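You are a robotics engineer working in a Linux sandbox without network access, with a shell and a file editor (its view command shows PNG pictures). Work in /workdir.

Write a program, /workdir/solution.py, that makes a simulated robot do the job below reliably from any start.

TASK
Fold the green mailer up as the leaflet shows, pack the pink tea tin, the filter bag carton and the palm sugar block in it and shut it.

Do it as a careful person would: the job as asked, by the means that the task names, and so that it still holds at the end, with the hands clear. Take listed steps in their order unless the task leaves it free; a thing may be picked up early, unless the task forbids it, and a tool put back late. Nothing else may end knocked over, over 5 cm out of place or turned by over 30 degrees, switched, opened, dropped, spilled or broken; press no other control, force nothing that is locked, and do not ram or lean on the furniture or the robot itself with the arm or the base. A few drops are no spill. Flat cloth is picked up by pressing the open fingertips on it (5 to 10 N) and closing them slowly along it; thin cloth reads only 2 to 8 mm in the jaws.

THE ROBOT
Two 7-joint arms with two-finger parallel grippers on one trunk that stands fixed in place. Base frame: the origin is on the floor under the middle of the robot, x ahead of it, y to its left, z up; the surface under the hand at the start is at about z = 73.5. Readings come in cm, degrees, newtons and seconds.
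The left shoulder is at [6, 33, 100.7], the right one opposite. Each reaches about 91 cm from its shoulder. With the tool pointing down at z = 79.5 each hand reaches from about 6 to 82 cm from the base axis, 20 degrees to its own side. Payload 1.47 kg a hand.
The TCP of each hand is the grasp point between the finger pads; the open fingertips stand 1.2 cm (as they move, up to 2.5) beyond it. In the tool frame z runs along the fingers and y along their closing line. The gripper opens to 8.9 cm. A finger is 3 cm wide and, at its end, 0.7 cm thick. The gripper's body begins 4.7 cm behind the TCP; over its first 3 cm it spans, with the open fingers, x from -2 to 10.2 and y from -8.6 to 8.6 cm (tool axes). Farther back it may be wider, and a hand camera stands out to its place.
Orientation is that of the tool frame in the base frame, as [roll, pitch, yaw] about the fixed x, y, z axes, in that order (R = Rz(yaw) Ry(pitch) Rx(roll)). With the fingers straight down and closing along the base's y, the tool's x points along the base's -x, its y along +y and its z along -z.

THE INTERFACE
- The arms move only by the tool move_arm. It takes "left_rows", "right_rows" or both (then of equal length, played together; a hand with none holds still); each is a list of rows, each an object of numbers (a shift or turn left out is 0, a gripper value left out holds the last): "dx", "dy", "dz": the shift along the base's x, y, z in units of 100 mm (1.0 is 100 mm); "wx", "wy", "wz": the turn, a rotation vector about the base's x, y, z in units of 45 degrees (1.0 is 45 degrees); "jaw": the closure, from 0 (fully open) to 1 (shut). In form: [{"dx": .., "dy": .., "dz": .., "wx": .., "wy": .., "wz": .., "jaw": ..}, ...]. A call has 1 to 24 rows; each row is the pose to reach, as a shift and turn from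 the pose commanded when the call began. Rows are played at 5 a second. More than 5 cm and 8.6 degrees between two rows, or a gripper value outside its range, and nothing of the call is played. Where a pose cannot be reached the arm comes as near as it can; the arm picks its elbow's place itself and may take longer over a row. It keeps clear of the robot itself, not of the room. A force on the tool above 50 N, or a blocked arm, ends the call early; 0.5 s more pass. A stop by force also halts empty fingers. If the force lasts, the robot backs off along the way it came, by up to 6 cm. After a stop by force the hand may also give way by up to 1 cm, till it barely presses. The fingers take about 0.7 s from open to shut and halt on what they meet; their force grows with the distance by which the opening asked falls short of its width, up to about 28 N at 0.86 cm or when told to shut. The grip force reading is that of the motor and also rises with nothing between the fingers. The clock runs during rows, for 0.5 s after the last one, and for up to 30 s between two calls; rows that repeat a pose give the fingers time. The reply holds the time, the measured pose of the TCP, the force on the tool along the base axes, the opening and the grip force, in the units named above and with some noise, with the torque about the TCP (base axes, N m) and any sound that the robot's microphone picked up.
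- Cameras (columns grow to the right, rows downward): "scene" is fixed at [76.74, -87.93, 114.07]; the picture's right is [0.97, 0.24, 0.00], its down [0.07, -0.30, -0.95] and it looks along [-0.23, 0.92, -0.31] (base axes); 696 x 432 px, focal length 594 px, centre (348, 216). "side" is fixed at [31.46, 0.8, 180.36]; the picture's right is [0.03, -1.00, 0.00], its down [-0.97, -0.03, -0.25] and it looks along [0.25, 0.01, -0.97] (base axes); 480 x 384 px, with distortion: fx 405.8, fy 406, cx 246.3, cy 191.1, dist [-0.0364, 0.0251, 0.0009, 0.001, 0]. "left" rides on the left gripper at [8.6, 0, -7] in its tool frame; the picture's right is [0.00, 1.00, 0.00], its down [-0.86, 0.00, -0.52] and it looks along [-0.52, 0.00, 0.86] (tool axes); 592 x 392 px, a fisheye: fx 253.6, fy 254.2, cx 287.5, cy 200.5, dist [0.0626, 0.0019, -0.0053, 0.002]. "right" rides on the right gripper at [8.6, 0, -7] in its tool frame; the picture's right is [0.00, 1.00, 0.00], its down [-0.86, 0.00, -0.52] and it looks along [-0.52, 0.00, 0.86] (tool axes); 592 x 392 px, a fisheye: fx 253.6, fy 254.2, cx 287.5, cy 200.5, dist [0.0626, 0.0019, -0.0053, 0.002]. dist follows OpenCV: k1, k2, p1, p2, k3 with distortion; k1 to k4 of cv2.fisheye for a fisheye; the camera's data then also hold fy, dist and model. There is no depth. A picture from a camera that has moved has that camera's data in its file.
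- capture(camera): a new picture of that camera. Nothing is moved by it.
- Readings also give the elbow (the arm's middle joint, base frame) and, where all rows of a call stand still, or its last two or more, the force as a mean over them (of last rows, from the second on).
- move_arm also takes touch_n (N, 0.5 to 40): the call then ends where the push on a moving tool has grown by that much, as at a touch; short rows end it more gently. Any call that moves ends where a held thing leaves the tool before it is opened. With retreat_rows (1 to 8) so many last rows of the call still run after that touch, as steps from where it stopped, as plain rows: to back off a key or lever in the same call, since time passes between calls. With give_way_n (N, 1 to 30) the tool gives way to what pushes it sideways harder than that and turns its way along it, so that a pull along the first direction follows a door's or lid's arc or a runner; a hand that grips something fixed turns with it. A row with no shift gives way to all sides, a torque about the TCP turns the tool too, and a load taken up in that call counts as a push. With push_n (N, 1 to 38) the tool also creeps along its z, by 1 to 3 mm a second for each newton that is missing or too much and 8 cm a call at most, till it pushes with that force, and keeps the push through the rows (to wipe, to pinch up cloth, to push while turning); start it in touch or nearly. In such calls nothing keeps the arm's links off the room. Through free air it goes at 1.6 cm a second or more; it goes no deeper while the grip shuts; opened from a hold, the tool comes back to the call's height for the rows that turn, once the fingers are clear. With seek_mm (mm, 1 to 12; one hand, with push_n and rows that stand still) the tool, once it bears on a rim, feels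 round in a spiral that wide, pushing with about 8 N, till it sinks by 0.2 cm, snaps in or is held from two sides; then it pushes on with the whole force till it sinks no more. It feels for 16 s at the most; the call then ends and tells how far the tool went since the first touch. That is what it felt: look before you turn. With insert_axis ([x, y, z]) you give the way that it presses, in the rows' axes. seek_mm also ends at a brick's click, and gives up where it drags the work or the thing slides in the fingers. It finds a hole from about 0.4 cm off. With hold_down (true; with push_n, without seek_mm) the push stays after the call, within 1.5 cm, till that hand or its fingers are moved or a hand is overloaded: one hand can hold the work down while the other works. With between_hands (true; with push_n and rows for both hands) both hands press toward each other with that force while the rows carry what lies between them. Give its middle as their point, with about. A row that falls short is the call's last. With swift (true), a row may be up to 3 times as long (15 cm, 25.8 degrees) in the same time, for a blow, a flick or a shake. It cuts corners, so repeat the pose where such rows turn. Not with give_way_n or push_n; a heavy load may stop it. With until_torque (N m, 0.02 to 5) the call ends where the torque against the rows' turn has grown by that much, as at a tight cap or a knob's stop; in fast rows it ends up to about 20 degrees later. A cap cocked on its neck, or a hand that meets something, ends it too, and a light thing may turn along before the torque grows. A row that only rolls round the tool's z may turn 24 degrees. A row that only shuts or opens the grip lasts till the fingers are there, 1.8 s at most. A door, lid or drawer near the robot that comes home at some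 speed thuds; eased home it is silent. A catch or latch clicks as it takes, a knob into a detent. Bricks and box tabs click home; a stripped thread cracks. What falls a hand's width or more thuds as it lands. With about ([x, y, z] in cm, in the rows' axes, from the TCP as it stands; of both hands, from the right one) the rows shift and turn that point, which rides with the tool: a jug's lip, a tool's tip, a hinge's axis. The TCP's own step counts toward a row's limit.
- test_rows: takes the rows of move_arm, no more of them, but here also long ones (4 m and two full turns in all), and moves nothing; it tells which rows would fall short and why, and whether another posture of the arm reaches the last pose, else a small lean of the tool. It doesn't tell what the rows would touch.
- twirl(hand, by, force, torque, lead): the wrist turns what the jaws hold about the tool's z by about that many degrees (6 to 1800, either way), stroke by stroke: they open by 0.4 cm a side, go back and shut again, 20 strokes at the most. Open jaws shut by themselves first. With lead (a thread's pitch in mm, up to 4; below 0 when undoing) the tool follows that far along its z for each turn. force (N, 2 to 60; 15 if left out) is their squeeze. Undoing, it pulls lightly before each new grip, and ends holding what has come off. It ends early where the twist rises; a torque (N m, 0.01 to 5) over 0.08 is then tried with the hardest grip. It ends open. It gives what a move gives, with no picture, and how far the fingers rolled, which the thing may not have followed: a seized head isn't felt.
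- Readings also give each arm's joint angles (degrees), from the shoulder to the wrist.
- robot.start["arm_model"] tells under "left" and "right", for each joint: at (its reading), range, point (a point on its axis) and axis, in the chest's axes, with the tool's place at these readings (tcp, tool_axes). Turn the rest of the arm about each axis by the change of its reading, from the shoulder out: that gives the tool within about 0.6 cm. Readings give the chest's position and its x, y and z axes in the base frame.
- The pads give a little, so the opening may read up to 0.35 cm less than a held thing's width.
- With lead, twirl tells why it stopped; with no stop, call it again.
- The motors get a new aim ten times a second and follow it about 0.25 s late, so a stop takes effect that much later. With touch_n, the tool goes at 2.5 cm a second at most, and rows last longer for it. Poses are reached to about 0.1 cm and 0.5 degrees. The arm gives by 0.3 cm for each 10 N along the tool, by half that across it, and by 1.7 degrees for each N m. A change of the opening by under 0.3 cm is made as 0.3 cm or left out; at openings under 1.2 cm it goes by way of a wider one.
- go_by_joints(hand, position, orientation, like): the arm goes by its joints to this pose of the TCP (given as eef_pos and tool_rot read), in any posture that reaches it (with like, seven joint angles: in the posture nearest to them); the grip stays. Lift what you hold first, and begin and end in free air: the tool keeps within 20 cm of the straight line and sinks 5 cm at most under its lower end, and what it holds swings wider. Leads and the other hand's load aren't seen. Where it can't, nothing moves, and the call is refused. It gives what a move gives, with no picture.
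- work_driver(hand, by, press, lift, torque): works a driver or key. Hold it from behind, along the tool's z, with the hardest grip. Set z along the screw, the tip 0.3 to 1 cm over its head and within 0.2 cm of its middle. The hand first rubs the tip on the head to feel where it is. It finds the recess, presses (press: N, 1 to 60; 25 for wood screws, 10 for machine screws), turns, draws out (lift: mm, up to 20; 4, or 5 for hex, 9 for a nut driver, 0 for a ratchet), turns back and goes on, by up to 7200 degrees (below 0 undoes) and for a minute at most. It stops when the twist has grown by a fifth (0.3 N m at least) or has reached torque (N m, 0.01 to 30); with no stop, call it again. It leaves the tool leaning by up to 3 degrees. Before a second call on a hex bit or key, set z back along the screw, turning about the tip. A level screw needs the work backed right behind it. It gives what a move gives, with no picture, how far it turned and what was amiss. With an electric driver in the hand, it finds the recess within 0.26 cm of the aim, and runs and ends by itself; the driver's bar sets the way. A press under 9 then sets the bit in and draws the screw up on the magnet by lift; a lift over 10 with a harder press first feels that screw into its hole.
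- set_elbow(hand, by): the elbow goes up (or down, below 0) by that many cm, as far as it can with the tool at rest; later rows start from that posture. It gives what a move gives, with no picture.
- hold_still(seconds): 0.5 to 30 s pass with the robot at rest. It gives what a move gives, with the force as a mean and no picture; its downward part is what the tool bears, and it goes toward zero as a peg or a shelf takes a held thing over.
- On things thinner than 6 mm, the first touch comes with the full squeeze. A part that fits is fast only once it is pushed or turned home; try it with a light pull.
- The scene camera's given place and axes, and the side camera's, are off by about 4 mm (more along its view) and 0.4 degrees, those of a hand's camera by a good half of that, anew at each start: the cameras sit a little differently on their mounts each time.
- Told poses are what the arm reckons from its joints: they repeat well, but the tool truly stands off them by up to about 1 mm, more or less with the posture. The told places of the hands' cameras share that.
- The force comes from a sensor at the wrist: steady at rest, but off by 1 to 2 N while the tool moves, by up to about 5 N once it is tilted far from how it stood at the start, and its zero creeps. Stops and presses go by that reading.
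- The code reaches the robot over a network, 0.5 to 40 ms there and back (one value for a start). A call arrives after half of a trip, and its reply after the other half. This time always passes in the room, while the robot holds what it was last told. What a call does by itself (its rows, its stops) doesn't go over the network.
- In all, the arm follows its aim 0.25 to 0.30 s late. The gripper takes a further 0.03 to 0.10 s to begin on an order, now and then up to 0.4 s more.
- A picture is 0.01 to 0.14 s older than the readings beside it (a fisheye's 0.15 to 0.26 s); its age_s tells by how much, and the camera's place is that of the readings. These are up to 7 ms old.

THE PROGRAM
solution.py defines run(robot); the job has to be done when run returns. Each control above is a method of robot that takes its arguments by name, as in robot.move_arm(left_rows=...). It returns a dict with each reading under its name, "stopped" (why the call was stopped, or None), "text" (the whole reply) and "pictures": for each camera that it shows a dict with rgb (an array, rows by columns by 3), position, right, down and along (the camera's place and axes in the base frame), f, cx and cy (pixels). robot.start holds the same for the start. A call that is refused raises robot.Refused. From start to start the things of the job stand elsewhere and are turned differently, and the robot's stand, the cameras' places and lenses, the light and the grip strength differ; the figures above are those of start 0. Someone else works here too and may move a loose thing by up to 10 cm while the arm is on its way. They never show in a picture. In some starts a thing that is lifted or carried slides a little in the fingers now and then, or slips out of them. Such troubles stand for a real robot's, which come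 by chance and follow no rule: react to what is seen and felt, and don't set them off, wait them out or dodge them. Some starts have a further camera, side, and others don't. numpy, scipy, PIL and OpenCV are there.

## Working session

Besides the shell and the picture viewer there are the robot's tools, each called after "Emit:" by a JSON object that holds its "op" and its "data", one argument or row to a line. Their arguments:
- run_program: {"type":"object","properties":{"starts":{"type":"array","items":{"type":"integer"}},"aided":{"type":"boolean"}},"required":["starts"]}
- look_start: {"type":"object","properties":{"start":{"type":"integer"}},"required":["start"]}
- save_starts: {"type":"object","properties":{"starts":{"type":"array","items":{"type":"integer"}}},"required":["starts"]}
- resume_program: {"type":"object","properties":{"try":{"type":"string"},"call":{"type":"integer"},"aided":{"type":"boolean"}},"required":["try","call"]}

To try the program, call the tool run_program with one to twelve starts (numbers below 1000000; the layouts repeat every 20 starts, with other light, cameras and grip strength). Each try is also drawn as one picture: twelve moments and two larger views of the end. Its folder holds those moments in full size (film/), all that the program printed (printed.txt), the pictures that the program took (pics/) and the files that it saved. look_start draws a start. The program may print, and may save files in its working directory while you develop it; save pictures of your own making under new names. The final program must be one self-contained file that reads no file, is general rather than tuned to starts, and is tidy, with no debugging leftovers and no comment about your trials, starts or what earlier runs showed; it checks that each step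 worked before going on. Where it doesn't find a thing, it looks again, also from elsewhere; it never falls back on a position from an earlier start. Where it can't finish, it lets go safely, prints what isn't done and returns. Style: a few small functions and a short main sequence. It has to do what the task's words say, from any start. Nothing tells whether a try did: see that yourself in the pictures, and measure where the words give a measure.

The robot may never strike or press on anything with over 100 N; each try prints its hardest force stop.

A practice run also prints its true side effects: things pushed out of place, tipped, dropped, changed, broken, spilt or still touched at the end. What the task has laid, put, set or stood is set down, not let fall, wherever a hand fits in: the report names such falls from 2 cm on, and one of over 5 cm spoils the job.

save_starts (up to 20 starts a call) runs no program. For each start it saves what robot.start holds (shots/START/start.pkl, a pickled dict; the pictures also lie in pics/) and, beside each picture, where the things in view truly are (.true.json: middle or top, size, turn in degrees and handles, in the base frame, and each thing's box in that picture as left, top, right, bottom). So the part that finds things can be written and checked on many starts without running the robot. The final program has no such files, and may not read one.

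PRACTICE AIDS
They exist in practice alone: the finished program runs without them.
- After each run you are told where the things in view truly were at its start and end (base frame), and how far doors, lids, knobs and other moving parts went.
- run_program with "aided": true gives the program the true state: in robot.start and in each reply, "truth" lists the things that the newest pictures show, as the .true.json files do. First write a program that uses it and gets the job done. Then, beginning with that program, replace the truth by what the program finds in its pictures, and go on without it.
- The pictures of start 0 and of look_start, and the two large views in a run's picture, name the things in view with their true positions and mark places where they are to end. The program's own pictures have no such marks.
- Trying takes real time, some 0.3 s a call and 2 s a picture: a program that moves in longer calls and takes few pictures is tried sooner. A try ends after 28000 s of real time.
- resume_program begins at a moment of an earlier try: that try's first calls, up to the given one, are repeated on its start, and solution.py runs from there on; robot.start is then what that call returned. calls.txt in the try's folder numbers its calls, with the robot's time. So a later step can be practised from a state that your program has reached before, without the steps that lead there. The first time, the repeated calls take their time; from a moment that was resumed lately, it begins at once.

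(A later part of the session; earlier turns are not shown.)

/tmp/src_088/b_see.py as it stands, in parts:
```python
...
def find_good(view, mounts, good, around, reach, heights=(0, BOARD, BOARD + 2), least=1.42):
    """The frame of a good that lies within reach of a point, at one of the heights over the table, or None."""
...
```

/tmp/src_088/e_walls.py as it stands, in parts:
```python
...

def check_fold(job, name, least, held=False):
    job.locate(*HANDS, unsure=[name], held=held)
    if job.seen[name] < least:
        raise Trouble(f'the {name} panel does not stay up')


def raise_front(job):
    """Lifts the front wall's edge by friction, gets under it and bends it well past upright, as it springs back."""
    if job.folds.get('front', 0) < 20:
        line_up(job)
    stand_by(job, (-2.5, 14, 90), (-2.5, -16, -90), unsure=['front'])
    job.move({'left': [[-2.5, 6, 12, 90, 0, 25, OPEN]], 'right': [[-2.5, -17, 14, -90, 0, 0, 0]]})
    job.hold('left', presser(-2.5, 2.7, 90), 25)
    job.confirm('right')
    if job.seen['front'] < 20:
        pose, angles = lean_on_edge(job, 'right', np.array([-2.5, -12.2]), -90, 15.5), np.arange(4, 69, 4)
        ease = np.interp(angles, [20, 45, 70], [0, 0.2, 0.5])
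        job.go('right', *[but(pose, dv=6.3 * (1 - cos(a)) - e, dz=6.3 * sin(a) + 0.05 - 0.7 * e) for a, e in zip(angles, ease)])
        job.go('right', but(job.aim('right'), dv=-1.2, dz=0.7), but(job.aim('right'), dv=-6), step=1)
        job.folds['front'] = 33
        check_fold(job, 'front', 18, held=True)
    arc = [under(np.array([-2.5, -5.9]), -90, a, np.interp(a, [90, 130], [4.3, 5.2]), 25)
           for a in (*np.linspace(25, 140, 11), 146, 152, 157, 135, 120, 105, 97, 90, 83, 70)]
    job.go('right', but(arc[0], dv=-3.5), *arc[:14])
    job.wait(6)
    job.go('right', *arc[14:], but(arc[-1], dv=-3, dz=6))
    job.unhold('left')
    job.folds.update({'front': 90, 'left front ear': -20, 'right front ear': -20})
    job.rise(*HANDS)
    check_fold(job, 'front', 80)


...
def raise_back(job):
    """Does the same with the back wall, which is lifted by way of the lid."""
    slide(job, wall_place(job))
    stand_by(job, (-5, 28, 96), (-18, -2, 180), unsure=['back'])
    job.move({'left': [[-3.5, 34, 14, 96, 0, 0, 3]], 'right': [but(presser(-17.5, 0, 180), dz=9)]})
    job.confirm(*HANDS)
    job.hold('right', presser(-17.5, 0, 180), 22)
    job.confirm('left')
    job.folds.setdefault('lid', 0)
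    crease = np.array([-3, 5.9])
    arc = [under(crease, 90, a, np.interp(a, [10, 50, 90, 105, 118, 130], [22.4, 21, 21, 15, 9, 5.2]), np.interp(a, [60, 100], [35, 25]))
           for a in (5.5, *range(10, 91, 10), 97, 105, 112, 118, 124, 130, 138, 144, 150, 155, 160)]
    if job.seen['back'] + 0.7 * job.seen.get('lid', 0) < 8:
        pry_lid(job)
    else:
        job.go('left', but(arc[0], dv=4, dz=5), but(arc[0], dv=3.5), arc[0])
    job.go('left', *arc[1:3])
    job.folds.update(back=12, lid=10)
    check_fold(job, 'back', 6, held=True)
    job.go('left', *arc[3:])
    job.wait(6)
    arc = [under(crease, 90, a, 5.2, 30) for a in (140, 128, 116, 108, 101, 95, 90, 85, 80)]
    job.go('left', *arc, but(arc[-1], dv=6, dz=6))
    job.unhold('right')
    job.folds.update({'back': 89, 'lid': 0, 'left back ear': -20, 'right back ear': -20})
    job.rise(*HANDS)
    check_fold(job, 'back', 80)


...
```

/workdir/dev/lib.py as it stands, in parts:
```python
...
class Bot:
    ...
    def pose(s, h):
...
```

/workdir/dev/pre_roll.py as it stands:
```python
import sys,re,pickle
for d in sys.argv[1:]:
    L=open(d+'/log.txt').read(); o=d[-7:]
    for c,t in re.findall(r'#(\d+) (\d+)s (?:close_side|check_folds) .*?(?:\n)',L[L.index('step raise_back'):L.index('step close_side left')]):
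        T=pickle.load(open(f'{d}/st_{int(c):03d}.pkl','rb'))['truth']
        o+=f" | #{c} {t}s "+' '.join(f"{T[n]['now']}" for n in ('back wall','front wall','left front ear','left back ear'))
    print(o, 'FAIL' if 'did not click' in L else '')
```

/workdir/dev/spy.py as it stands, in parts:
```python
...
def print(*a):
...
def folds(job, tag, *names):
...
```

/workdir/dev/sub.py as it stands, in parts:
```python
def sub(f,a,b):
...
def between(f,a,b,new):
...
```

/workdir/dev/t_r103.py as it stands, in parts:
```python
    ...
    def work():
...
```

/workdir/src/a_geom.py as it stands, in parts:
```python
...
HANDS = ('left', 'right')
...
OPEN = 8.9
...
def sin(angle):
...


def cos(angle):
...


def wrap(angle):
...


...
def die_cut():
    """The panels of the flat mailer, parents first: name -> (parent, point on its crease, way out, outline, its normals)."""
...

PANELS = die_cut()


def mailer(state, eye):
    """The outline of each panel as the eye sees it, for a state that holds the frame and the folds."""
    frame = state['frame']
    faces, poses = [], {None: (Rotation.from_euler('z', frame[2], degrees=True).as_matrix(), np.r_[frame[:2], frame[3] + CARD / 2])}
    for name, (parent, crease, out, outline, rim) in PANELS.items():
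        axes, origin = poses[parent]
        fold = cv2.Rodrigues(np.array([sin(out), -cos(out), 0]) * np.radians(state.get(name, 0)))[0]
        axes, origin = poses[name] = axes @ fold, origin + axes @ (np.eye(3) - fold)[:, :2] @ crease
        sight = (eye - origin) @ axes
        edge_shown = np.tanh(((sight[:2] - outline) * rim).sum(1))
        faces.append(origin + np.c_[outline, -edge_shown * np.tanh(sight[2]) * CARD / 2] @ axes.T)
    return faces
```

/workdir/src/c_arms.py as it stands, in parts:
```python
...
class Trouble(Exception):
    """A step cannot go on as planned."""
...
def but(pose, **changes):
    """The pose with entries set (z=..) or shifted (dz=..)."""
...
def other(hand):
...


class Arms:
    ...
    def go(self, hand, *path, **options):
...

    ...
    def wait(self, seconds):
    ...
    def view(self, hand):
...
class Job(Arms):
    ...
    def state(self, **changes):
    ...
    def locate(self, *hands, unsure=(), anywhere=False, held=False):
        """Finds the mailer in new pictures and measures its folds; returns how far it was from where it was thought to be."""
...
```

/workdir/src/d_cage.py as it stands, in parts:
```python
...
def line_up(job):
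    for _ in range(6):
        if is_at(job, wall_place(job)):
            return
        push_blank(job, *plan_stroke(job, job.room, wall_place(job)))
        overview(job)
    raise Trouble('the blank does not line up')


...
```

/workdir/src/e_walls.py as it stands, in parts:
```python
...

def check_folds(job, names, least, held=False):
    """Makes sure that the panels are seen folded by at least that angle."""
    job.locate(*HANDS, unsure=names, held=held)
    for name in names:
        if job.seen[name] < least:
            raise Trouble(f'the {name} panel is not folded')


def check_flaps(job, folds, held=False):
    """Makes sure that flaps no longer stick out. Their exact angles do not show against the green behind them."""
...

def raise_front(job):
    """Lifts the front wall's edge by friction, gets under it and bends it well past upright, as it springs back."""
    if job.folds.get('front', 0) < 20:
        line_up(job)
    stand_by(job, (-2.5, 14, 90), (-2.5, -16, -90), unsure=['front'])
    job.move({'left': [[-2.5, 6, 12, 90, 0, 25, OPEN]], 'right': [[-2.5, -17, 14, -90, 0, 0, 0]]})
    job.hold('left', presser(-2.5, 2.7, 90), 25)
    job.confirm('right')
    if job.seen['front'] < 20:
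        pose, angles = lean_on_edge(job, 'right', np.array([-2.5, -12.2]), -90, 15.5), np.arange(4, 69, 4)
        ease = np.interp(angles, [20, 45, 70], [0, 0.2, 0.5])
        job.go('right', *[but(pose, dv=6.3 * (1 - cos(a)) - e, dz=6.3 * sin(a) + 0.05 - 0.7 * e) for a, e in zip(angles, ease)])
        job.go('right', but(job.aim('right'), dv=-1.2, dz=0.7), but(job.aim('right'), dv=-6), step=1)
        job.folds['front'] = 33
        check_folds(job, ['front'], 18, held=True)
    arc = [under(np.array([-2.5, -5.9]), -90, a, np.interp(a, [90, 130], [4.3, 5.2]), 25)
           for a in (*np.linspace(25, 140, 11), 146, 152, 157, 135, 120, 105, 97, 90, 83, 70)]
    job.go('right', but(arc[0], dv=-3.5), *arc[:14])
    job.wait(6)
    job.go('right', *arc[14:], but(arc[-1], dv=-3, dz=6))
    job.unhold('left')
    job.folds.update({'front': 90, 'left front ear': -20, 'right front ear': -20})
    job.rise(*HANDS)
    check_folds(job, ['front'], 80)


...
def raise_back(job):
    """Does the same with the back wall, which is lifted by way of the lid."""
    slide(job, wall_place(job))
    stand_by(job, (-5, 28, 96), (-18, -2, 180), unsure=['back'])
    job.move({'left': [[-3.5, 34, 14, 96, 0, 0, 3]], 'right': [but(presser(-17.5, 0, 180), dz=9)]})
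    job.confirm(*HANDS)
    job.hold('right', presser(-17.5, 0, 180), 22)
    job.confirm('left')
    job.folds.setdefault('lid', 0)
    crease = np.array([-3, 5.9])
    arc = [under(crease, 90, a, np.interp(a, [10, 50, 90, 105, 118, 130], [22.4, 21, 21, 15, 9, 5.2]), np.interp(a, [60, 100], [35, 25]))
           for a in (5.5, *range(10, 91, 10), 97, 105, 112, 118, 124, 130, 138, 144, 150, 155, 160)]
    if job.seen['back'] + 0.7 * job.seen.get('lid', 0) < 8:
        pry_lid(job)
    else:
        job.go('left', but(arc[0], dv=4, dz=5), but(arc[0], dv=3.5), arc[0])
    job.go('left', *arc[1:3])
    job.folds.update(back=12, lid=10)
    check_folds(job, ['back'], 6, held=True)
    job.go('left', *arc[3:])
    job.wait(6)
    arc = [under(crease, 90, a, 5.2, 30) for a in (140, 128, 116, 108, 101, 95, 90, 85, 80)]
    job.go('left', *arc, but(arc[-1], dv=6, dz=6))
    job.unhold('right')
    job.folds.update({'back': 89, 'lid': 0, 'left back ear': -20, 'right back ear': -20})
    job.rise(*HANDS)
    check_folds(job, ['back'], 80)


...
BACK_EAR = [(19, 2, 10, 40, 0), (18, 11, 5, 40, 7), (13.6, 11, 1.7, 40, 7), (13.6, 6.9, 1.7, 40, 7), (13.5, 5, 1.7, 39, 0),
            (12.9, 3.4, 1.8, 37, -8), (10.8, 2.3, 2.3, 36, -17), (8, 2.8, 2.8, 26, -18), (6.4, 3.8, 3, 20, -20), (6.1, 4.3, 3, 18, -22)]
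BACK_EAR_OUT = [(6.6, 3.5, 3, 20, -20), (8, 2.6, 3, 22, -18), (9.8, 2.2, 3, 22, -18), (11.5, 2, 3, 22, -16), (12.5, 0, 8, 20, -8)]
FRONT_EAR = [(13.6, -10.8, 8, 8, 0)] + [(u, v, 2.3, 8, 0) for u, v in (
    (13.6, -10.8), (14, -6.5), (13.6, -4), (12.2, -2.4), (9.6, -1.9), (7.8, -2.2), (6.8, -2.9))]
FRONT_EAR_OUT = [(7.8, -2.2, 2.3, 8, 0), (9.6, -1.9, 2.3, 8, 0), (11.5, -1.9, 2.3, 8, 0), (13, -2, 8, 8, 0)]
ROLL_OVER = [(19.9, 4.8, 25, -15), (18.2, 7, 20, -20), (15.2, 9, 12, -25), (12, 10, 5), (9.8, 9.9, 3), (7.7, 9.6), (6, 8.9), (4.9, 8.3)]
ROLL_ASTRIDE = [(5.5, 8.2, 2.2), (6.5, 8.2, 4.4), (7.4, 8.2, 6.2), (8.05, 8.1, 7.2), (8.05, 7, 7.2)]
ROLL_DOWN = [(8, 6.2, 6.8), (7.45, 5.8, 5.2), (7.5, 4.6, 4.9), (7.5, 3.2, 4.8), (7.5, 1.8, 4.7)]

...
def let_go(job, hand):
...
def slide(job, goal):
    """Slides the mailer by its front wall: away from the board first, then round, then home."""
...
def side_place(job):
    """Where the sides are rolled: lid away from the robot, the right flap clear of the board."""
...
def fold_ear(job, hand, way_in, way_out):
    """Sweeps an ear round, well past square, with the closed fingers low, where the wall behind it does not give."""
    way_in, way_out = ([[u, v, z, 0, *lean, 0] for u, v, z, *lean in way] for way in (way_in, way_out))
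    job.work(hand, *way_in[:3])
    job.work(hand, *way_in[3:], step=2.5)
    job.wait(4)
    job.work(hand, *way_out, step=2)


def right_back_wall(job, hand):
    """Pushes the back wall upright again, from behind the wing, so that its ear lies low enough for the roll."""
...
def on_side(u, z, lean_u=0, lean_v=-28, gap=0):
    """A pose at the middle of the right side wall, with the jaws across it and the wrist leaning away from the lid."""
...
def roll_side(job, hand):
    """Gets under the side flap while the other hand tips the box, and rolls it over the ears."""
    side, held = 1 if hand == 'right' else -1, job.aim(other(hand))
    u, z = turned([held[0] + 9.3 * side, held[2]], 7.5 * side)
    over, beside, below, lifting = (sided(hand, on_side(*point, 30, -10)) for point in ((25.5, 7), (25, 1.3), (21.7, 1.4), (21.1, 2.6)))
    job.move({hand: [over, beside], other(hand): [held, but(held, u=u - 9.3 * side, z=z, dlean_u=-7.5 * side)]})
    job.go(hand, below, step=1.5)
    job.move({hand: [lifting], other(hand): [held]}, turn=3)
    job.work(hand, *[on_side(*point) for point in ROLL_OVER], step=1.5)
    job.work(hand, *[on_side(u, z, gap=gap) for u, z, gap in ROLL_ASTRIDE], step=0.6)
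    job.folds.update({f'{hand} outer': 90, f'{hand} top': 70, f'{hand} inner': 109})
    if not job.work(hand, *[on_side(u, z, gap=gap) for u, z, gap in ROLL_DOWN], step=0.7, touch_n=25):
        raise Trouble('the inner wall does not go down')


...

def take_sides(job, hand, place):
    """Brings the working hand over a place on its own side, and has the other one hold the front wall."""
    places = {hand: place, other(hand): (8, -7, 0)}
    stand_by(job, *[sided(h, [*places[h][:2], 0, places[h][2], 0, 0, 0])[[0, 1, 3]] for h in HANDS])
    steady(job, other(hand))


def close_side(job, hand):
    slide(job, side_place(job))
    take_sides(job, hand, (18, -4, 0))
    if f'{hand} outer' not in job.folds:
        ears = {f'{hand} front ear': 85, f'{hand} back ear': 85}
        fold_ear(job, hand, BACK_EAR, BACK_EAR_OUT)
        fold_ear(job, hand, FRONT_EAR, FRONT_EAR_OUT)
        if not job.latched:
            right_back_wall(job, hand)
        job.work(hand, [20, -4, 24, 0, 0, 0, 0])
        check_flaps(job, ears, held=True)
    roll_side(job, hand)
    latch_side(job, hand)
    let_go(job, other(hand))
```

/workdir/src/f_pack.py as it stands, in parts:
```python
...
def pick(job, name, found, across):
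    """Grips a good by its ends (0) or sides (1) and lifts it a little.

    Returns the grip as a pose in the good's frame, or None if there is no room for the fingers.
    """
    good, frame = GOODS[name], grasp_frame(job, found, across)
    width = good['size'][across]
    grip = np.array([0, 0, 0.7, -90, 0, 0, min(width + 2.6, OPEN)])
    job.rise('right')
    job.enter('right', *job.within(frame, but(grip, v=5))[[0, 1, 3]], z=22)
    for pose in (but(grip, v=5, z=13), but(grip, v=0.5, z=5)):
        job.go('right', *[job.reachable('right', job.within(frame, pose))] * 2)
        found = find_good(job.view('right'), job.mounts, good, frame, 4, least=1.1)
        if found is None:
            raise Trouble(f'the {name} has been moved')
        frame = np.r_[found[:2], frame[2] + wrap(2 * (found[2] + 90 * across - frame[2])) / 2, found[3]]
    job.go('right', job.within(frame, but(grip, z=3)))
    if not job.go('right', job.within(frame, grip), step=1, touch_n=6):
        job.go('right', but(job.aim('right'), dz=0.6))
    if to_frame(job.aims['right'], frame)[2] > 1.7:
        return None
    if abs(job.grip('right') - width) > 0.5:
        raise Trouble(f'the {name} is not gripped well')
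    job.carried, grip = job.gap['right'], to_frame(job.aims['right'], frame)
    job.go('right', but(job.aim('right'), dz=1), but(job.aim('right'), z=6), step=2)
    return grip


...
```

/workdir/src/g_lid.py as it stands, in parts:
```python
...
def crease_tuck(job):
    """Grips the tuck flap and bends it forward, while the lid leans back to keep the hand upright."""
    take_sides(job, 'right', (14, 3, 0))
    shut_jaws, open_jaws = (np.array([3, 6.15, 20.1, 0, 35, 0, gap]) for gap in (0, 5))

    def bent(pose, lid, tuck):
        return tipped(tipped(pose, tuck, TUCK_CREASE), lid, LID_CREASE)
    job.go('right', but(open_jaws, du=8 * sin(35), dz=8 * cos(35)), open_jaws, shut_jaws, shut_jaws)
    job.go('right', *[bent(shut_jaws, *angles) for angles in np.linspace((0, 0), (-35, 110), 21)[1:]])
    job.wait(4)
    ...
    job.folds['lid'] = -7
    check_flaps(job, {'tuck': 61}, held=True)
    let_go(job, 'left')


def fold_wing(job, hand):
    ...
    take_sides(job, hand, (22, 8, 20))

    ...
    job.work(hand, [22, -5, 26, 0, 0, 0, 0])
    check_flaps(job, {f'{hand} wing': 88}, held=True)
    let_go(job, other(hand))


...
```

```bash
cd /workdir; for r in 094_start113 094_start119 088_start90 088_start91 094_start117; do echo == $r; sed -n '/step raise_back/,/step close_side right/p' runs/$r/log.txt | grep -E "click|step|TROUBLE" | cut -c1-150; done; sed -n 160,200p runs/094_start113/calls.txt | tr '\n' ';'
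```

```text
== 094_start113
step raise_back  True #103
   ! 152 move_arm heard: click, click
step close_side left True #156
   ! 191 move_arm heard: click, click
step close_side right True #195
== 094_start119
step raise_back  True #131
   ! 180 move_arm heard: click, click
step close_side left True #184
   ! 220 move_arm heard: click, click
step close_side right True #223
== 088_start90
step raise_back  True #128
   ! 173 move_arm heard: click, click
step close_side left True #177
   ! 208 move_arm heard: click, click
step close_side right True #211
== 088_start91
step raise_back  True #143
   ! 187 move_arm heard: click, click
step close_side left True #191
   ! 223 move_arm heard: click, click
step close_side right True #225
== 094_start117
step raise_back  True #115
   ! 165 move_arm heard: click, click
step close_side left True #169
   ! 204 move_arm heard: click, click
step close_side right True #208
160 278.1 s capture;161 278.1 s capture;162 280.2 s move_arm;163 280.3 s capture;164 280.3 s capture;165 282.4 s move_arm;166 282.4 s capture;167 282.4 s capture;168 283.7 s move_arm;169 283.7 s capture;170 283.7 s capture;171 285.3 s move_arm;172 287.8 s move_arm;173 290.6 s move_arm;174 295.1 s hold_still;175 297.0 s move_arm;176 299.1 s move_arm;177 301.0 s move_arm;178 305.6 s hold_still;179 307.4 s move_arm;180 309.0 s move_arm;181 309.0 s capture;182 309.0 s capture;183 313.1 s move_arm;184 314.3 s move_arm;185 315.4 s move_arm;186 319.3 s move_arm;187 321.9 s move_arm;188 324.6 s move_arm;189 331.6 s move_arm;190 334.6 s move_arm;191 338.1 s move_arm;192 340.3 s move_arm;193 342.6 s move_arm;194 343.6 s move_arm;195 345.5 s move_arm;196 347.4 s move_arm;197 348.6 s go_by_joints;198 352.5 s go_by_joints;199 352.5 s capture;200 352.6 s capture;
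```

```bash
cd /workdir; python3 dev/pre_roll.py runs/088_* runs/087_* 2>&1 | cut -c1-200; cat runs/096_start112/log.txt | cut -c1-200 | tail -20; tail -25 runs/096_start112/solution.py
```

```text
start69 | #155 262s 85.2 89.2 86.6 88.8 
start80 | #151 257s 85.6 89.9 86.5 88.7 
start84 | #167 277s 85.6 89.9 85.6 88.5 
start86 | #125 210s 84.6 89.7 86.9 88.6 
start90 | #163 280s 87.3 89.9 86.7 90.5 
start91 | #178 300s 83.8 89.9 87.2 86.1 
start93 | #150 257s 88.7 90.1 86.3 88.5 
start94 | #111 188s 85.1 89.5 86.3 88.0 
start95 | #183 301s 85.5 90.0 87.1 88.7 
start96 | #123 201s 86.3 89.7 86.5 88.6 
start97 | #166 298s 86.7 90.0 87.3 88.6 
start98 | #139 235s 86.2 89.8 86.5 88.0 
Traceback (most recent call last):
  File "/workdir/dev/pre_roll.py", line 4, in <module>
    for c,t in re.findall(r'#(\d+) (\d+)s (?:close_side|check_folds) .*?(?:\n)',L[L.index('step raise_back'):L.index('step close_side left')]):
                                                                                  ~~~~~~~^^^^^^^^^^^^^^^^^^^
ValueError: substring not found
   now front=90.0 back=81.9 LFE=84.7 LBE=88.1 LO=15.4 LT=8.7 LI=7.9 RFE=-20.8 RBE=-15.7 RO=0.8 RT=0.2
#222 349s at L[-21.23,0.03,2.55] F[-0.2,1.1,1.1] R[3.82,-5.75,3.27] F[2.3,0.1,2.0]
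0.29 {'name': 'green mailer', 'centre': [47.7, 20.1, 73.7], 'size': [18.6, 11.8, 0.3], 'yaw': -91.0, 'tilt': 0, 'foot_top_z': [73.5, 73.8]}
        return r
    Arms.move = move
def goods_line(stale=False):
    m = TRUE['green mailer']
    return ' '.join(f"{n[:2]}[{_f(turned(np.subtract(TRUE[n]['centre'][:2], m['centre'][:2]), -m['yaw']), 1)} {wrap(2 * (TRUE[n]['yaw'] - m['yaw'] - 90 * GOODS[n]['across'])) / 2:.0f} z{TRUE[n]['foot_top_z'][0] - 73.5:.1f}-{TRUE[n]['foot_top_z'][1] - 73.5:.1f}]" for n in GOODS if (n in FRESH or stale and n in TRUE) and abs(TRUE[n]['centre'][1] - m['centre'][1]) < 20) + f" box{m['centre'][:2]},{m['yaw']}"
def traced_goods(job):
    _move = Arms.move
    def move(s, *a, **k):
        r = _move(s, *a, **k)
        keep = s.reply['text']; FRESH.clear()
        for c in ('left', 'right'): s.call('capture', camera=c)
        s.reply['text'] = keep
        print(f"#{COUNT[0]} {s.reply['time']:.0f}s {traceback.extract_stack()[-3].name}", f"R[{_f(s.at('right')[:3])}] F[{_f(s.force('right'), 0)}] o{s.reply['right_opening']:.1f}", goods_line())
        return r
    Arms.move = move
_fit = fit
LASTSHARE = [0]
def fit(views, colour, *a, **k):
    r = _fit(views, colour, *a, **k)
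    if colour == 'card': LASTSHARE[0] = r[1]
    return r
Job.share = property(lambda s: LASTSHARE[0], lambda s, v: None)
def run(robot):
    job = resumed(robot, '094_start112', 216, count=219)
    folds(job, 'now', *NAMES); job.call('capture', camera='right'); show(job, 'at'); print(job.reply['right_opening'], TRUE['green mailer'])
```

```bash
cd /workdir; grep -h END runs/088_*/log.txt runs/094_*/log.txt | cut -c1-220; grep -n -E "TROUBLE|good|step|stop|#4[34][0-9]" runs/094_start118/log.txt | sed -n '/step pack pink/,$p' | head -40 | cut -c1-190
```

```text
   END lid=90.9 LFE=89.5 LW=89.6 LO=89.6 LT=90.5 LI=88.9 RFE=89.5 RW=89.7 RO=89.6 RT=86.7 RI=92.7
   END lid=91.0 LFE=89.5 LBE=89.5 LW=89.0 LO=89.6 LT=92.7 LI=86.7 RFE=89.5 RW=89.0 RO=89.6 RT=92.4 RI=86.9
   END lid=91.2 LFE=89.5 LW=89.0 LO=89.6 LT=93.1 LI=86.3 RFE=89.5 RW=89.4 RO=89.6 RT=89.8 RI=89.6
   END lid=90.2 LFE=89.5 LW=90.1 LO=89.6 LT=90.2 LI=89.1 RFE=89.5 RW=89.1 RO=89.6 RT=88.5 RI=90.8
   END lid=90.4 LFE=89.5 LW=91.1 LO=89.6 LT=80.7 LI=98.5 RFE=89.5 RW=89.1 RO=89.6 RT=90.1 RI=89.3
   END lid=90.9 LFE=89.5 LW=89.0 LO=89.6 LT=92.7 LI=86.6 RFE=89.5 RW=89.0 RO=89.6 RT=88.7 RI=90.7
   END lid=91.1 LFE=89.5 LW=89.5 LO=89.6 LT=92.2 LI=87.2 RFE=89.5 RW=90.5 RO=89.6 RT=92.7 RI=86.6
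   END lid=90.2 LFE=89.5 LBE=89.5 LW=90.4 LO=89.6 LT=92.4 LI=86.9 RFE=89.5 RW=89.1 RO=89.6 RT=90.3 RI=89.1
   END lid=91.1 LFE=89.5 LW=89.6 LO=89.6 LT=92.8 LI=86.6 RFE=89.5 RW=89.0 RO=89.6 RT=92.6 RI=86.8
   END lid=91.2 LFE=89.5 LW=91.2 LO=89.6 LT=92.7 LI=86.7 RFE=89.5 RW=89.5 RO=89.6 RT=87.8 RI=91.5
   END lid=90.7 LFE=89.5 LW=89.9 LO=89.6 LT=92.2 LI=87.2 RFE=89.5 RW=89.0 RO=89.6 RT=93.6 RI=85.8
   END lid=90.5 LFE=89.5 LW=90.3 LO=89.6 LT=92.5 LI=86.8 RFE=89.5 RBE=89.5 RW=89.0 RO=89.6 RT=90.7 RI=88.7
   END front=88.3 back=82.5 lid=-0.5 tuck=0.4 LFE=54.2 LBE=88.2 LW=0.5 LO=0.1 LI=-0.4 RFE=-20.6 RW=0.2
   END lid=90.8 LFE=89.5 LW=89.9 LO=89.6 LT=92.1 LI=87.3 RFE=89.5 RW=89.6 RO=89.6 RT=92.4 RI=87.0
   END front=88.0 lid=-0.1 tuck=0.5 LFE=90.8 LBE=75.2 LW=1.0 LO=11.7 LT=39.2 LI=67.0 RFE=-19.2 RW=0.0
   END lid=91.3 LFE=89.5 LBE=89.5 LW=90.4 LO=89.6 LT=92.7 LI=86.6 RFE=89.5 RBE=89.7 RW=89.9 RO=89.6 RT=91.1 RI=88.2
   END front=88.4 back=76.9 lid=-0.2 tuck=0.7 LFE=89.2 LBE=89.2 LW=0.8 LT=41.4 LI=65.1 RFE=-20.0 RW=0.0
   END lid=90.8 LFE=89.5 LW=89.0 LO=89.6 LT=92.1 LI=87.3 RFE=89.5 RW=89.3 RO=89.6 RT=91.7 RI=87.7
   END lid=-1.5 tuck=0.6 LFE=89.5 LBE=89.5 LW=0.5 LO=89.6 LT=92.9 LI=86.4 RW=-1.4 RT=90.8
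   END lid=89.9 LFE=89.5 LW=89.8 LO=89.6 LT=82.5 LI=96.8 RFE=89.5 RW=89.0 RO=89.6 RT=90.6 RI=88.8
100:step pack pink tea tin True #423
102:#431 good filter 1.82 0.1,-0.1,-0.6,2.0 ([52.7, -19.2, 75.3], 0)
103:#434 good filter 1.81 0.2,0.0,-0.6,0.0 ([52.7, -19.2, 75.3], 0)
104:#436 good filter 1.65 0.2,0.1,-0.9,0.0 ([52.7, -19.2, 75.3], 0)
105:   ! 441 move_arm stopped in row 12 (right hand): the held thing left the tool; the commanded pose is now the measured one
106:#444 694s confirm [48.4,17.4,-88.2] q0.93 err[-0.22,0.16 0.8]
107:   TROUBLE 444 the filter bag carton has slipped from the fingers < put:1046 pack:1120
109:#447 694s stop L[-16.99,-1.61,24.10] F[-0.4,0.0,0.5] R[19.99,-2.78,11.49] F[-0.0,-0.3,-0.1]
112:#460 good filter 0.71,1.60 0.2,-0.4,-2.7,0.9 ([46.2, -10.8, 74.9], 12)
113:#463 good filter 0.66,1.64 0.3,0.2,-0.6,0.9 ([46.2, -10.8, 74.9], 12)
114:#465 good filter 0.68,1.09 none ([46.2, -10.8, 74.9], 12)
115:   TROUBLE 465 the filter bag carton has been moved < pick:997 fetch:1106 pack:1120
117:#468 726s stop L[-17.01,-1.98,24.05] F[-0.4,-0.1,0.2] R[28.32,-3.05,5.89] F[-0.4,-0.7,0.1]
120:#481 good filter 0.64,1.65 0.1,-0.5,-1.8,0.9 ([46.2, -10.8, 74.9], 12)
121:#484 good filter 0.67,1.65 0.3,0.3,-0.7,0.9 ([46.2, -10.8, 74.9], 12)
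122:#486 good filter 0.67,1.09 none ([46.2, -10.8, 74.9], 12)
123:   TROUBLE 486 the filter bag carton has been moved < pick:997 fetch:1106 pack:1120
125:#489 757s stop L[-17.09,-1.96,24.11] F[-0.8,-0.1,0.2] R[28.27,-3.15,5.86] F[-0.4,-0.5,0.4]
128:#502 good filter 0.66,1.62 0.2,-0.5,-2.0,0.9 ([46.2, -10.8, 74.9], 12)
129:#505 good filter 0.67,1.66 0.2,0.3,-0.7,0.9 ([46.2, -10.8, 74.9], 12)
130:#507 good filter 0.68,1.05 none ([46.2, -10.8, 74.9], 12)
131:   TROUBLE 507 the filter bag carton has been moved < pick:997 fetch:1106 pack:1120
133:#510 789s stop L[-17.09,-1.92,24.04] F[-0.4,0.2,0.2] R[28.30,-3.09,5.84] F[0.1,-0.4,-0.1]
136:#523 good filter 0.63,1.64 0.1,-0.5,-1.9,0.9 ([46.2, -10.8, 74.9], 12)
137:#526 good filter 0.66,1.64 0.2,0.3,-0.4,0.9 ([46.2, -10.8, 74.9], 12)
138:#528 good filter 0.70,1.09 none ([46.2, -10.8, 74.9], 12)
139:   TROUBLE 528 the filter bag carton has been moved < pick:997 fetch:1106 pack:1120
141:#531 819s stop L[-16.95,-2.00,24.12] F[-0.3,-0.3,0.3] R[28.21,-3.17,5.92] F[-0.3,-0.5,0.2]
144:#544 good filter 0.64,1.62 0.2,-0.4,-2.2,0.9 ([46.2, -10.8, 74.9], 12)
145:#547 good filter 0.68,1.64 0.2,0.2,-0.6,0.9 ([46.2, -10.8, 74.9], 12)
146:#549 good filter 0.68,1.07 none ([46.2, -10.8, 74.9], 12)
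147:   TROUBLE 549 the filter bag carton has been moved < pick:997 fetch:1106 pack:1120
149:#552 851s stop L[-17.11,-1.94,24.07] F[-0.7,-0.3,-0.2] R[28.34,-3.11,5.84] F[-0.3,-0.5,0.3]
152:#565 good filter 0.65,1.63 0.2,-0.5,-1.7,0.9 ([46.2, -10.8, 74.9], 12)
153:#568 good filter 0.67,1.66 0.2,0.3,-0.5,0.9 ([46.2, -10.8, 74.9], 12)
154:#570 good filter 0.67,1.07 none ([46.2, -10.8, 74.9], 12)
155:   TROUBLE 570 the filter bag carton has been moved < pick:997 fetch:1106 pack:1120
157:#573 882s stop L[-17.02,-1.98,24.05] F[-0.5,0.0,0.0] R[28.35,-3.18,5.84] F[0.2,-0.5,0.0]
160:#586 good filter 0.65,1.64 0.1,-0.5,-1.9,0.9 ([46.2, -10.8, 74.9], 12)
161:#589 good filter 0.67,1.65 0.3,0.3,-0.6,0.9 ([46.2, -10.8, 74.9], 12)
```

```bash
cd /workdir; grep -h -B1 "has been moved < pick" runs/08[0-9]_*/log.txt runs/07[5-9]_*/log.txt 2>/dev/null | grep none | cut -c1-120 | head -20; echo; grep -h -E "good (filter|palm|pink)" runs/08[4-8]_*/log.txt runs/094_*/log.txt | grep -v none | awk '{print $3, $4, $5}' | python3 -c "
import sys,re,collections
D=collections.defaultdict(list)
for l in sys.stdin:
    p=l.split(); q=[x for x in p if re.match(r'^\d\.\d\d(,\d\.\d\d)?$',x)]
    if q: D[p[0]].append(float(q[0].split(',')[-1]))
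for k,v in D.items(): v.sort(); print(k,len(v),v[:12])"
```

```text
palm 249 [1.43, 1.43, 1.44, 1.53, 1.6, 1.61, 1.61, 1.62, 1.62, 1.63, 1.64, 1.64]
pink 175 [1.54, 1.58, 1.68, 1.7, 1.72, 1.73, 1.73, 1.73, 1.73, 1.73, 1.74, 1.74]
filter 177 [1.45, 1.46, 1.48, 1.53, 1.54, 1.55, 1.55, 1.59, 1.6, 1.6, 1.6, 1.62]
```

```bash
cd /workdir; grep -h -B1 "has been moved < pick" runs/*/log.txt 2>/dev/null | grep none | grep -v "46.2, -10.8" | cut -c1-120 | tail -12; echo; grep -h "none" runs/08*/log.txt | grep good | cut -c1-110 | awk '{print $3,$4,$5}' | sort | uniq -c | sort -rn | head -20
```

```text
#242 good pink t 0.78,0.62 none ([35.0, -12.1, 75.4], 0)
#299 good filter 0.57,0.33 none ([50.0, -9.2, 75.3], 0)
#206 good palm s 0.72,0.65 none ([61.0, -16.5, 75.3], 0)
#293 good palm s 1.39,1.10 none ([48.7, -19.9, 74.4], 0)
#321 good palm s 0.68,0.47 none ([55.1, -17.5, 74.4], 0)
#279 good palm s 1.24,0.89 none ([49.5, -10.7, 75.0], 12)
#300 good palm s 1.21,0.88 none ([49.5, -10.7, 75.0], 12)
#321 good palm s 1.20,0.90 none ([49.5, -10.7, 75.0], 12)
#342 good palm s 1.19,0.89 none ([49.5, -10.7, 75.0], 12)
#363 good palm s 1.20,0.90 none ([49.5, -10.7, 75.0], 12)
#384 good palm s 1.21,0.88 none ([49.5, -10.7, 75.0], 12)
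#405 good palm s 1.24,0.88 none ([49.5, -10.7, 75.0], 12)

      2 pink t 0.71,0.68
      2 pink t 0.55,-0.49
      2 pink t 0.52,-0.48
      2 pink t 0.46,-0.48
      2 palm s 1.26,0.91
      2 palm s 1.25,0.96
      2 palm s 1.23,0.99
      1 pink t 0.89,0.70
      1 pink t 0.83,0.60
      1 pink t 0.72,0.58
      1 pink t 0.72,-0.43
      1 pink t 0.72,-0.42
      1 pink t 0.71,0.88
      1 pink t 0.71,0.59
      1 pink t 0.71,-0.41
      1 pink t 0.69,0.66
      1 pink t 0.60,0.91
      1 pink t 0.59,0.89
      1 pink t 0.57,-0.49
      1 pink t 0.51,1.42
```

```bash
cd /workdir; ls runs/094_start118/pics | grep -E "^46[0-9]" ; ls dev; cat dev/chk.py | head -30
```

```text
460_left.json
460_left.png
461_right.json
461_right.png
469_left.json
469_left.png
adapt.py
base.py
cam.py
chk.py
e1.py
e10.py
e11.py
e12.py
e13.py
e14.py
e15.py
e16.py
e17.py
e18.py
e19.py
e2.py
e20.py
e3.py
e4.py
e5.py
e6.py
e7.py
e8.py
e9.py
f1.py
f2.py
f3.py
geo.py
grect.py
kin.py
lay.py
layouts.json
lg.sh
lgn.sh
lib.py
lib2.py
mk.sh
mk2.sh
mock.py
mont.py
ov.py
ov2.py
p1.py
pre_roll.py
pv.py
rect.py
s1.py
s2.py
s3.py
sag.py
spy.py
steps.py
steps_ok1.py
sub.py
t_look.py
t_pre.py
t_r103.py
t_r103b.py
t_r112.py
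t_shut.py
v1.py
v10.py
v11.py
v12.py
v13.py
v14.py
v2.py
v3.py
v4.py
v5.py
v6.py
v7.py
v8.py
v9.py
import sys,glob,pickle,re
sys.path.insert(0,'/workdir')
import importlib.util
import numpy as np
spec=importlib.util.spec_from_file_location('sol','/tmp/solution_089.py'); S=importlib.util.module_from_spec(spec); spec.loader.exec_module(S)
def load(d,c):
    P=pickle.load(open(f'{d}/st_{c:03d}.pkl','rb'))
    job=S.Job.__new__(S.Job); job.__dict__.update(P); job.views=[S.View(*a) for a in P['shots']]
    vs=dict((v.hand,v) for v in job.views); job.view=lambda h:vs[h]
    return job,P['truth']
N={'tuck':'tuck flap','left wing':'left lid wing','right wing':'right lid wing'}
for _h in S.HANDS:
    for k in ('front ear','back ear'): N[f'{_h} {k}']=f'{_h} {k}'
if __name__=='__main__':
  mode=sys.argv[1]
  for d in sys.argv[2:]:
    L=open(d+'/log.txt').read(); out=[]
    if mode=='lid':
        cs=[int(c) for c in re.findall(r'#(\d+) \d+s stand_by',L[L.index('step make_room'):])][:4]; names=['tuck','right wing','left wing']
        jobs=[(c,names) for c in cs]
    else:
        cs=[int(c) for c in re.findall(r'#(\d+) \d+s close_side',L)][:2]
        jobs=[(c,[f'{h} front ear',f'{h} back ear']) for c,h in zip(cs,S.HANDS)]
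    for c,names in jobs:
        o=''
        for n in names:
            job,T=load(d,c)
            try: job.locate(*S.HANDS,unsure=[n],held=True); o+=f" {job.seen[n]:3.0f}/{T[N[n]]['now']:3.0f}"
            except S.Trouble: o+=' ---/---'
        out.append(o)
```

```bash
cd /workdir; cp -r src /tmp/src_094; python3 - <<'E'
exec(open('dev/sub.py').read())
sub(A,"""PANELS = die_cut()
""","""PANELS = die_cut()
CURL = {'top': 0.8, 'inner': 1.5}
""")
sub(A,'''    """The outline of each panel as the eye sees it, for a state that holds the frame and the folds."""
    frame = state['frame']
''','''    """The outline of each panel as the eye sees it, for a state that holds the frame and the folds. A loose side curls as a whole."""
    frame, angles = state['frame'], {None: 0}
''')
sub(A,"""        fold = cv2.Rodrigues(np.array([sin(out), -cos(out), 0]) * np.radians(state.get(name, 0)))[0]
""","""        angles[name] = state.get(name, CURL.get(name.split()[-1], 0) * angles[parent])
        fold = cv2.Rodrigues(np.array([sin(out), -cos(out), 0]) * np.radians(angles[name]))[0]
""")
between(E,"def check_folds(","def raise_front(",'''def check_fold(job, name, least, held=False):
    """Makes sure that a panel is seen folded by at least that angle."""
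    job.locate(*HANDS, unsure=[name], held=held)
    if job.seen[name] < least:
        raise Trouble(f'the {name} panel is not folded')


def check_flap(job, name, angle):
    """Makes sure that a flap of the lid no longer sticks out. Its exact angle does not show against the green behind it."""
    check_fold(job, name, 10, held=True)
    job.folds[name] = angle


''')
sub(E,"check_folds(job, ['front'], 18,","check_fold(job, 'front', 18,")
sub(E,"check_folds(job, ['front'], 80)","check_fold(job, 'front', 80)")
sub(E,"check_folds(job, ['back'], 6,","check_fold(job, 'back', 6,")
sub(E,"check_folds(job, ['back'], 80)","check_fold(job, 'back', 80)")
sub(G,"check_flaps(job, {'tuck': 61}, held=True)","check_flap(job, 'tuck', 61)")
sub(G,"check_flaps(job, {f'{hand} wing': 88}, held=True)","check_flap(job, f'{hand} wing', 88)")
sub(E,"""    job.go('left', *arc[3:])
    job.wait(6)
""","""    job.go('left', *arc[3:])
    job.wait(9)
""")
sub(E,"""    job.wait(4)
    job.work(hand, *way_out""","""    job.wait(8)
    job.work(hand, *way_out""")
sub(E,"""ROLL_DOWN = [(8, 6.2, 6.8), (7.45""","""ROLL_AGAIN = [(13, 12, 30, OPEN), (12.5, 5.5, 30, OPEN), (6.2, 5.5, 30, OPEN), (6.6, 6, 10, 7)]
ROLL_DOWN = [(7.45""")
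sub(E,"(8.05, 8.1, 7.2), (8.05, 7, 7.2)]","(8.05, 8.1, 7.2), (8.05, 7, 7.2), (8, 6.2, 6.8)]")
between(E,"    job.folds.update({f'{hand} outer': 90, f'{hand} top': 70","def take_sides(",'''

def gather_side(job, hand):
    """Scoops a side that has sprung half open back between the jaws."""
    path = [on_side(u, z, lean, gap=gap) for u, z, lean, gap in ROLL_AGAIN]
    job.work(hand, path[0])
    job.work(hand, *path[1:], step=0.8, turn=4)


def latch_side(job, hand):
    """Folds the inner wall down, pinches the wall and draws it down until its tabs click into their slots, then presses it home."""
    job.heard, free = '', on_side(8.97, 1.8, gap=3)
    if not job.work(hand, *[on_side(u, z, gap=gap) for u, z, gap in ROLL_DOWN], step=0.7, touch_n=25):
        raise Trouble('the inner wall does not go down')
    job.work(hand, *[on_side(min(9.575 - gap / 2, 9), 2, gap=gap) for gap in (4, 3.4, 2.8, 2.3, 1.8, 1.3, 0)], step=0.06)
    job.work(hand, on_side(9, 0.5), on_side(9, 0.5), step=0.1, touch_n=24)
    job.work(hand, free, free, but(free, v=-1, z=9.5))
    if 'click' not in job.heard:
        raise Trouble(f'the tabs of the {hand} wall did not click')
    job.latched.update(dict.fromkeys(['front', 'back', *(f'{hand} {name}' for name in ('front ear', 'back ear', 'outer', 'top', 'inner'))], 90))
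    job.work(hand, on_side(8.6, 9), on_side(8.6, 7.7))
    job.work(hand, on_side(8.6, 6.1), on_side(8.6, 6.1), step=0.2, touch_n=26)
    job.work(hand, but(on_side(9, 10), v=-3))


''')
between(E,"def close_side(",None,'''def close_side(job, hand):
    slide(job, side_place(job))
    take_sides(job, hand, (18, -4, 0))
    flat = job.folds.get(f'{hand} outer', 0) < 25
    if flat:
        fold_ear(job, hand, BACK_EAR, BACK_EAR_OUT)
        fold_ear(job, hand, FRONT_EAR, FRONT_EAR_OUT)
        job.folds.update({f'{hand} front ear': 88, f'{hand} back ear': 88})
    if not job.latched:
        right_back_wall(job, hand)
    job.locate(*HANDS, held=True)
    job.unsure = [f'{hand} outer']
    (roll_side if flat else gather_side)(job, hand)
    latch_side(job, hand)
    let_go(job, other(hand))

''')
sub(F,"""        found = find_good(job.view('right'), job.mounts, good, frame, 4, least=1.1)
        if found is None:
            raise Trouble(f'the {name} has been moved')
        frame = np.r_[found[:2], frame[2] + wrap(2 * (found[2] + 90 * across - frame[2])) / 2, found[3]]
""","""        found = find_good(job.view('right'), job.mounts, good, frame, 4, least=1.1)
        if found is not None:
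            frame = np.r_[found[:2], frame[2] + wrap(2 * (found[2] + 90 * across - frame[2])) / 2, found[3]]
        elif pose[2] > 10:
            raise Trouble(f'the {name} has been moved')
""")
sub(D,"    for _ in range(6):\n        if is_at","    for _ in range(8):\n        if is_at")
E
sed -n '/^def roll_side/,$p' src/e_walls.py | head -50; grep -n -E "TROUBLE|stop|overview" runs/094_start114/log.txt | sed -n 1,16p | cut -c1-170; ls runs/094_start114/st_2[0-2]*; sed -n 210,222p runs/094_start114/calls.txt | tr '\n' ';'
```

```text
def roll_side(job, hand):
    """Gets under the side flap while the other hand tips the box, and rolls it over the ears."""
    side, held = 1 if hand == 'right' else -1, job.aim(other(hand))
    u, z = turned([held[0] + 9.3 * side, held[2]], 7.5 * side)
    over, beside, below, lifting = (sided(hand, on_side(*point, 30, -10)) for point in ((25.5, 7), (25, 1.3), (21.7, 1.4), (21.1, 2.6)))
    job.move({hand: [over, beside], other(hand): [held, but(held, u=u - 9.3 * side, z=z, dlean_u=-7.5 * side)]})
    job.go(hand, below, step=1.5)
    job.move({hand: [lifting], other(hand): [held]}, turn=3)
    job.work(hand, *[on_side(*point) for point in ROLL_OVER], step=1.5)
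    job.work(hand, *[on_side(u, z, gap=gap) for u, z, gap in ROLL_ASTRIDE], step=0.6)


def gather_side(job, hand):
    """Scoops a side that has sprung half open back between the jaws."""
    path = [on_side(u, z, lean, gap=gap) for u, z, lean, gap in ROLL_AGAIN]
    job.work(hand, path[0])
    job.work(hand, *path[1:], step=0.8, turn=4)


def latch_side(job, hand):
    """Folds the inner wall down, pinches the wall and draws it down until its tabs click into their slots, then presses it home."""
    job.heard, free = '', on_side(8.97, 1.8, gap=3)
    if not job.work(hand, *[on_side(u, z, gap=gap) for u, z, gap in ROLL_DOWN], step=0.7, touch_n=25):
        raise Trouble('the inner wall does not go down')
    job.work(hand, *[on_side(min(9.575 - gap / 2, 9), 2, gap=gap) for gap in (4, 3.4, 2.8, 2.3, 1.8, 1.3, 0)], step=0.06)
    job.work(hand, on_side(9, 0.5), on_side(9, 0.5), step=0.1, touch_n=24)
    job.work(hand, free, free, but(free, v=-1, z=9.5))
    if 'click' not in job.heard:
        raise Trouble(f'the tabs of the {hand} wall did not click')
    job.latched.update(dict.fromkeys(['front', 'back', *(f'{hand} {name}' for name in ('front ear', 'back ear', 'outer', 'top', 'inner'))], 90))
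    job.work(hand, on_side(8.6, 9), on_side(8.6, 7.7))
    job.work(hand, on_side(8.6, 6.1), on_side(8.6, 6.1), step=0.2, touch_n=26)
    job.work(hand, but(on_side(9, 10), v=-3))


def take_sides(job, hand, place):
    """Brings the working hand over a place on its own side, and has the other one hold the front wall."""
    places = {hand: place, other(hand): (8, -7, 0)}
    stand_by(job, *[sided(h, [*places[h][:2], 0, places[h][2], 0, 0, 0])[[0, 1, 3]] for h in HANDS])
    steady(job, other(hand))


def close_side(job, hand):
    slide(job, side_place(job))
    take_sides(job, hand, (18, -4, 0))
    flat = job.folds.get(f'{hand} outer', 0) < 25
    if flat:
        fold_ear(job, hand, BACK_EAR, BACK_EAR_OUT)
        fold_ear(job, hand, FRONT_EAR, FRONT_EAR_OUT)
        job.folds.update({f'{hand} front ear': 88, f'{hand} back ear': 88})
1:#4 11s overview [56.9,8.9,-4.3] q0.98 err[0.17,0.17 -0.3]
5:#17 29s overview [58.8,9.8,-0.4] q0.97 err[0.17,0.07 -0.4]
19:#93 144s overview [59.3,9.8,0.4] q0.97 err[0.12,0.05 0.4]
26:   TROUBLE 129 the left front ear panel is not folded < check_folds:711 check_flaps:717 close_side:906
28:#132 206s stop L[-20.04,-3.86,24.03] F[0.4,-0.3,-0.2] R[4.01,-5.71,3.40] F[-0.1,0.4,0.1]
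29:#138 214s overview [48.0,15.3,-90.2] q0.95 err[-0.01,0.04 -0.2] LFE=13/87.5 LBE=57/88.5
35:   TROUBLE 165 the left front ear panel is not folded < check_folds:711 check_flaps:717 close_side:906
37:#168 259s stop L[-20.16,-3.95,24.04] F[0.1,0.1,0.1] R[4.12,-5.74,3.34] F[-0.3,0.4,3.7]
38:#174 267s overview [48.0,15.2,-90.6] q0.92 err[0.11,-0.11 -0.6] LFE=8/88.6
44:   TROUBLE 213 the tabs of the left wall did not click home < latch_side:885 close_side:908
46:#216 355s stop L[-9.02,-3.24,9.85] F[0.0,-0.3,0.3] R[4.16,-5.64,3.12] F[0.3,0.1,0.4]
47:#222 364s overview [48.2,16.5,-90.8] q0.77 err[-1.27,-0.02 0.2] LBE=83/89.3 LO=90/51.4 LT=70/43.3 LI=109/64.9
52:   TROUBLE 248 the tabs of the left wall did not click home < latch_side:885 close_side:908
54:#251 436s stop L[-8.98,-2.95,10.02] F[-0.1,-0.2,-0.2] R[4.02,-5.90,3.19] F[0.5,0.4,0.8]
55:#257 446s overview [48.9,15.1,-93.4] q0.87 err[-0.12,0.17 -0.4] LFE=84/77.3 LO=91/11.7 LT=70/39.8 LI=109/67.8
60:   TROUBLE 283 the tabs of the left wall did not click home < latch_side:885 close_side:908
runs/094_start114/st_201.pkl
runs/094_start114/st_222.pkl
runs/094_start114/st_226.pkl
runs/094_start114/st_229.pkl
210 350.1 s move_arm;211 352.8 s move_arm;212 354.3 s move_arm;213 355.3 s move_arm;214 355.3 s capture;215 355.3 s capture;216 355.4 s capture;217 356.9 s move_arm;218 359.6 s move_arm;219 362.6 s go_by_joints;220 364.3 s go_by_joints;221 364.3 s capture;222 364.3 s capture;
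```

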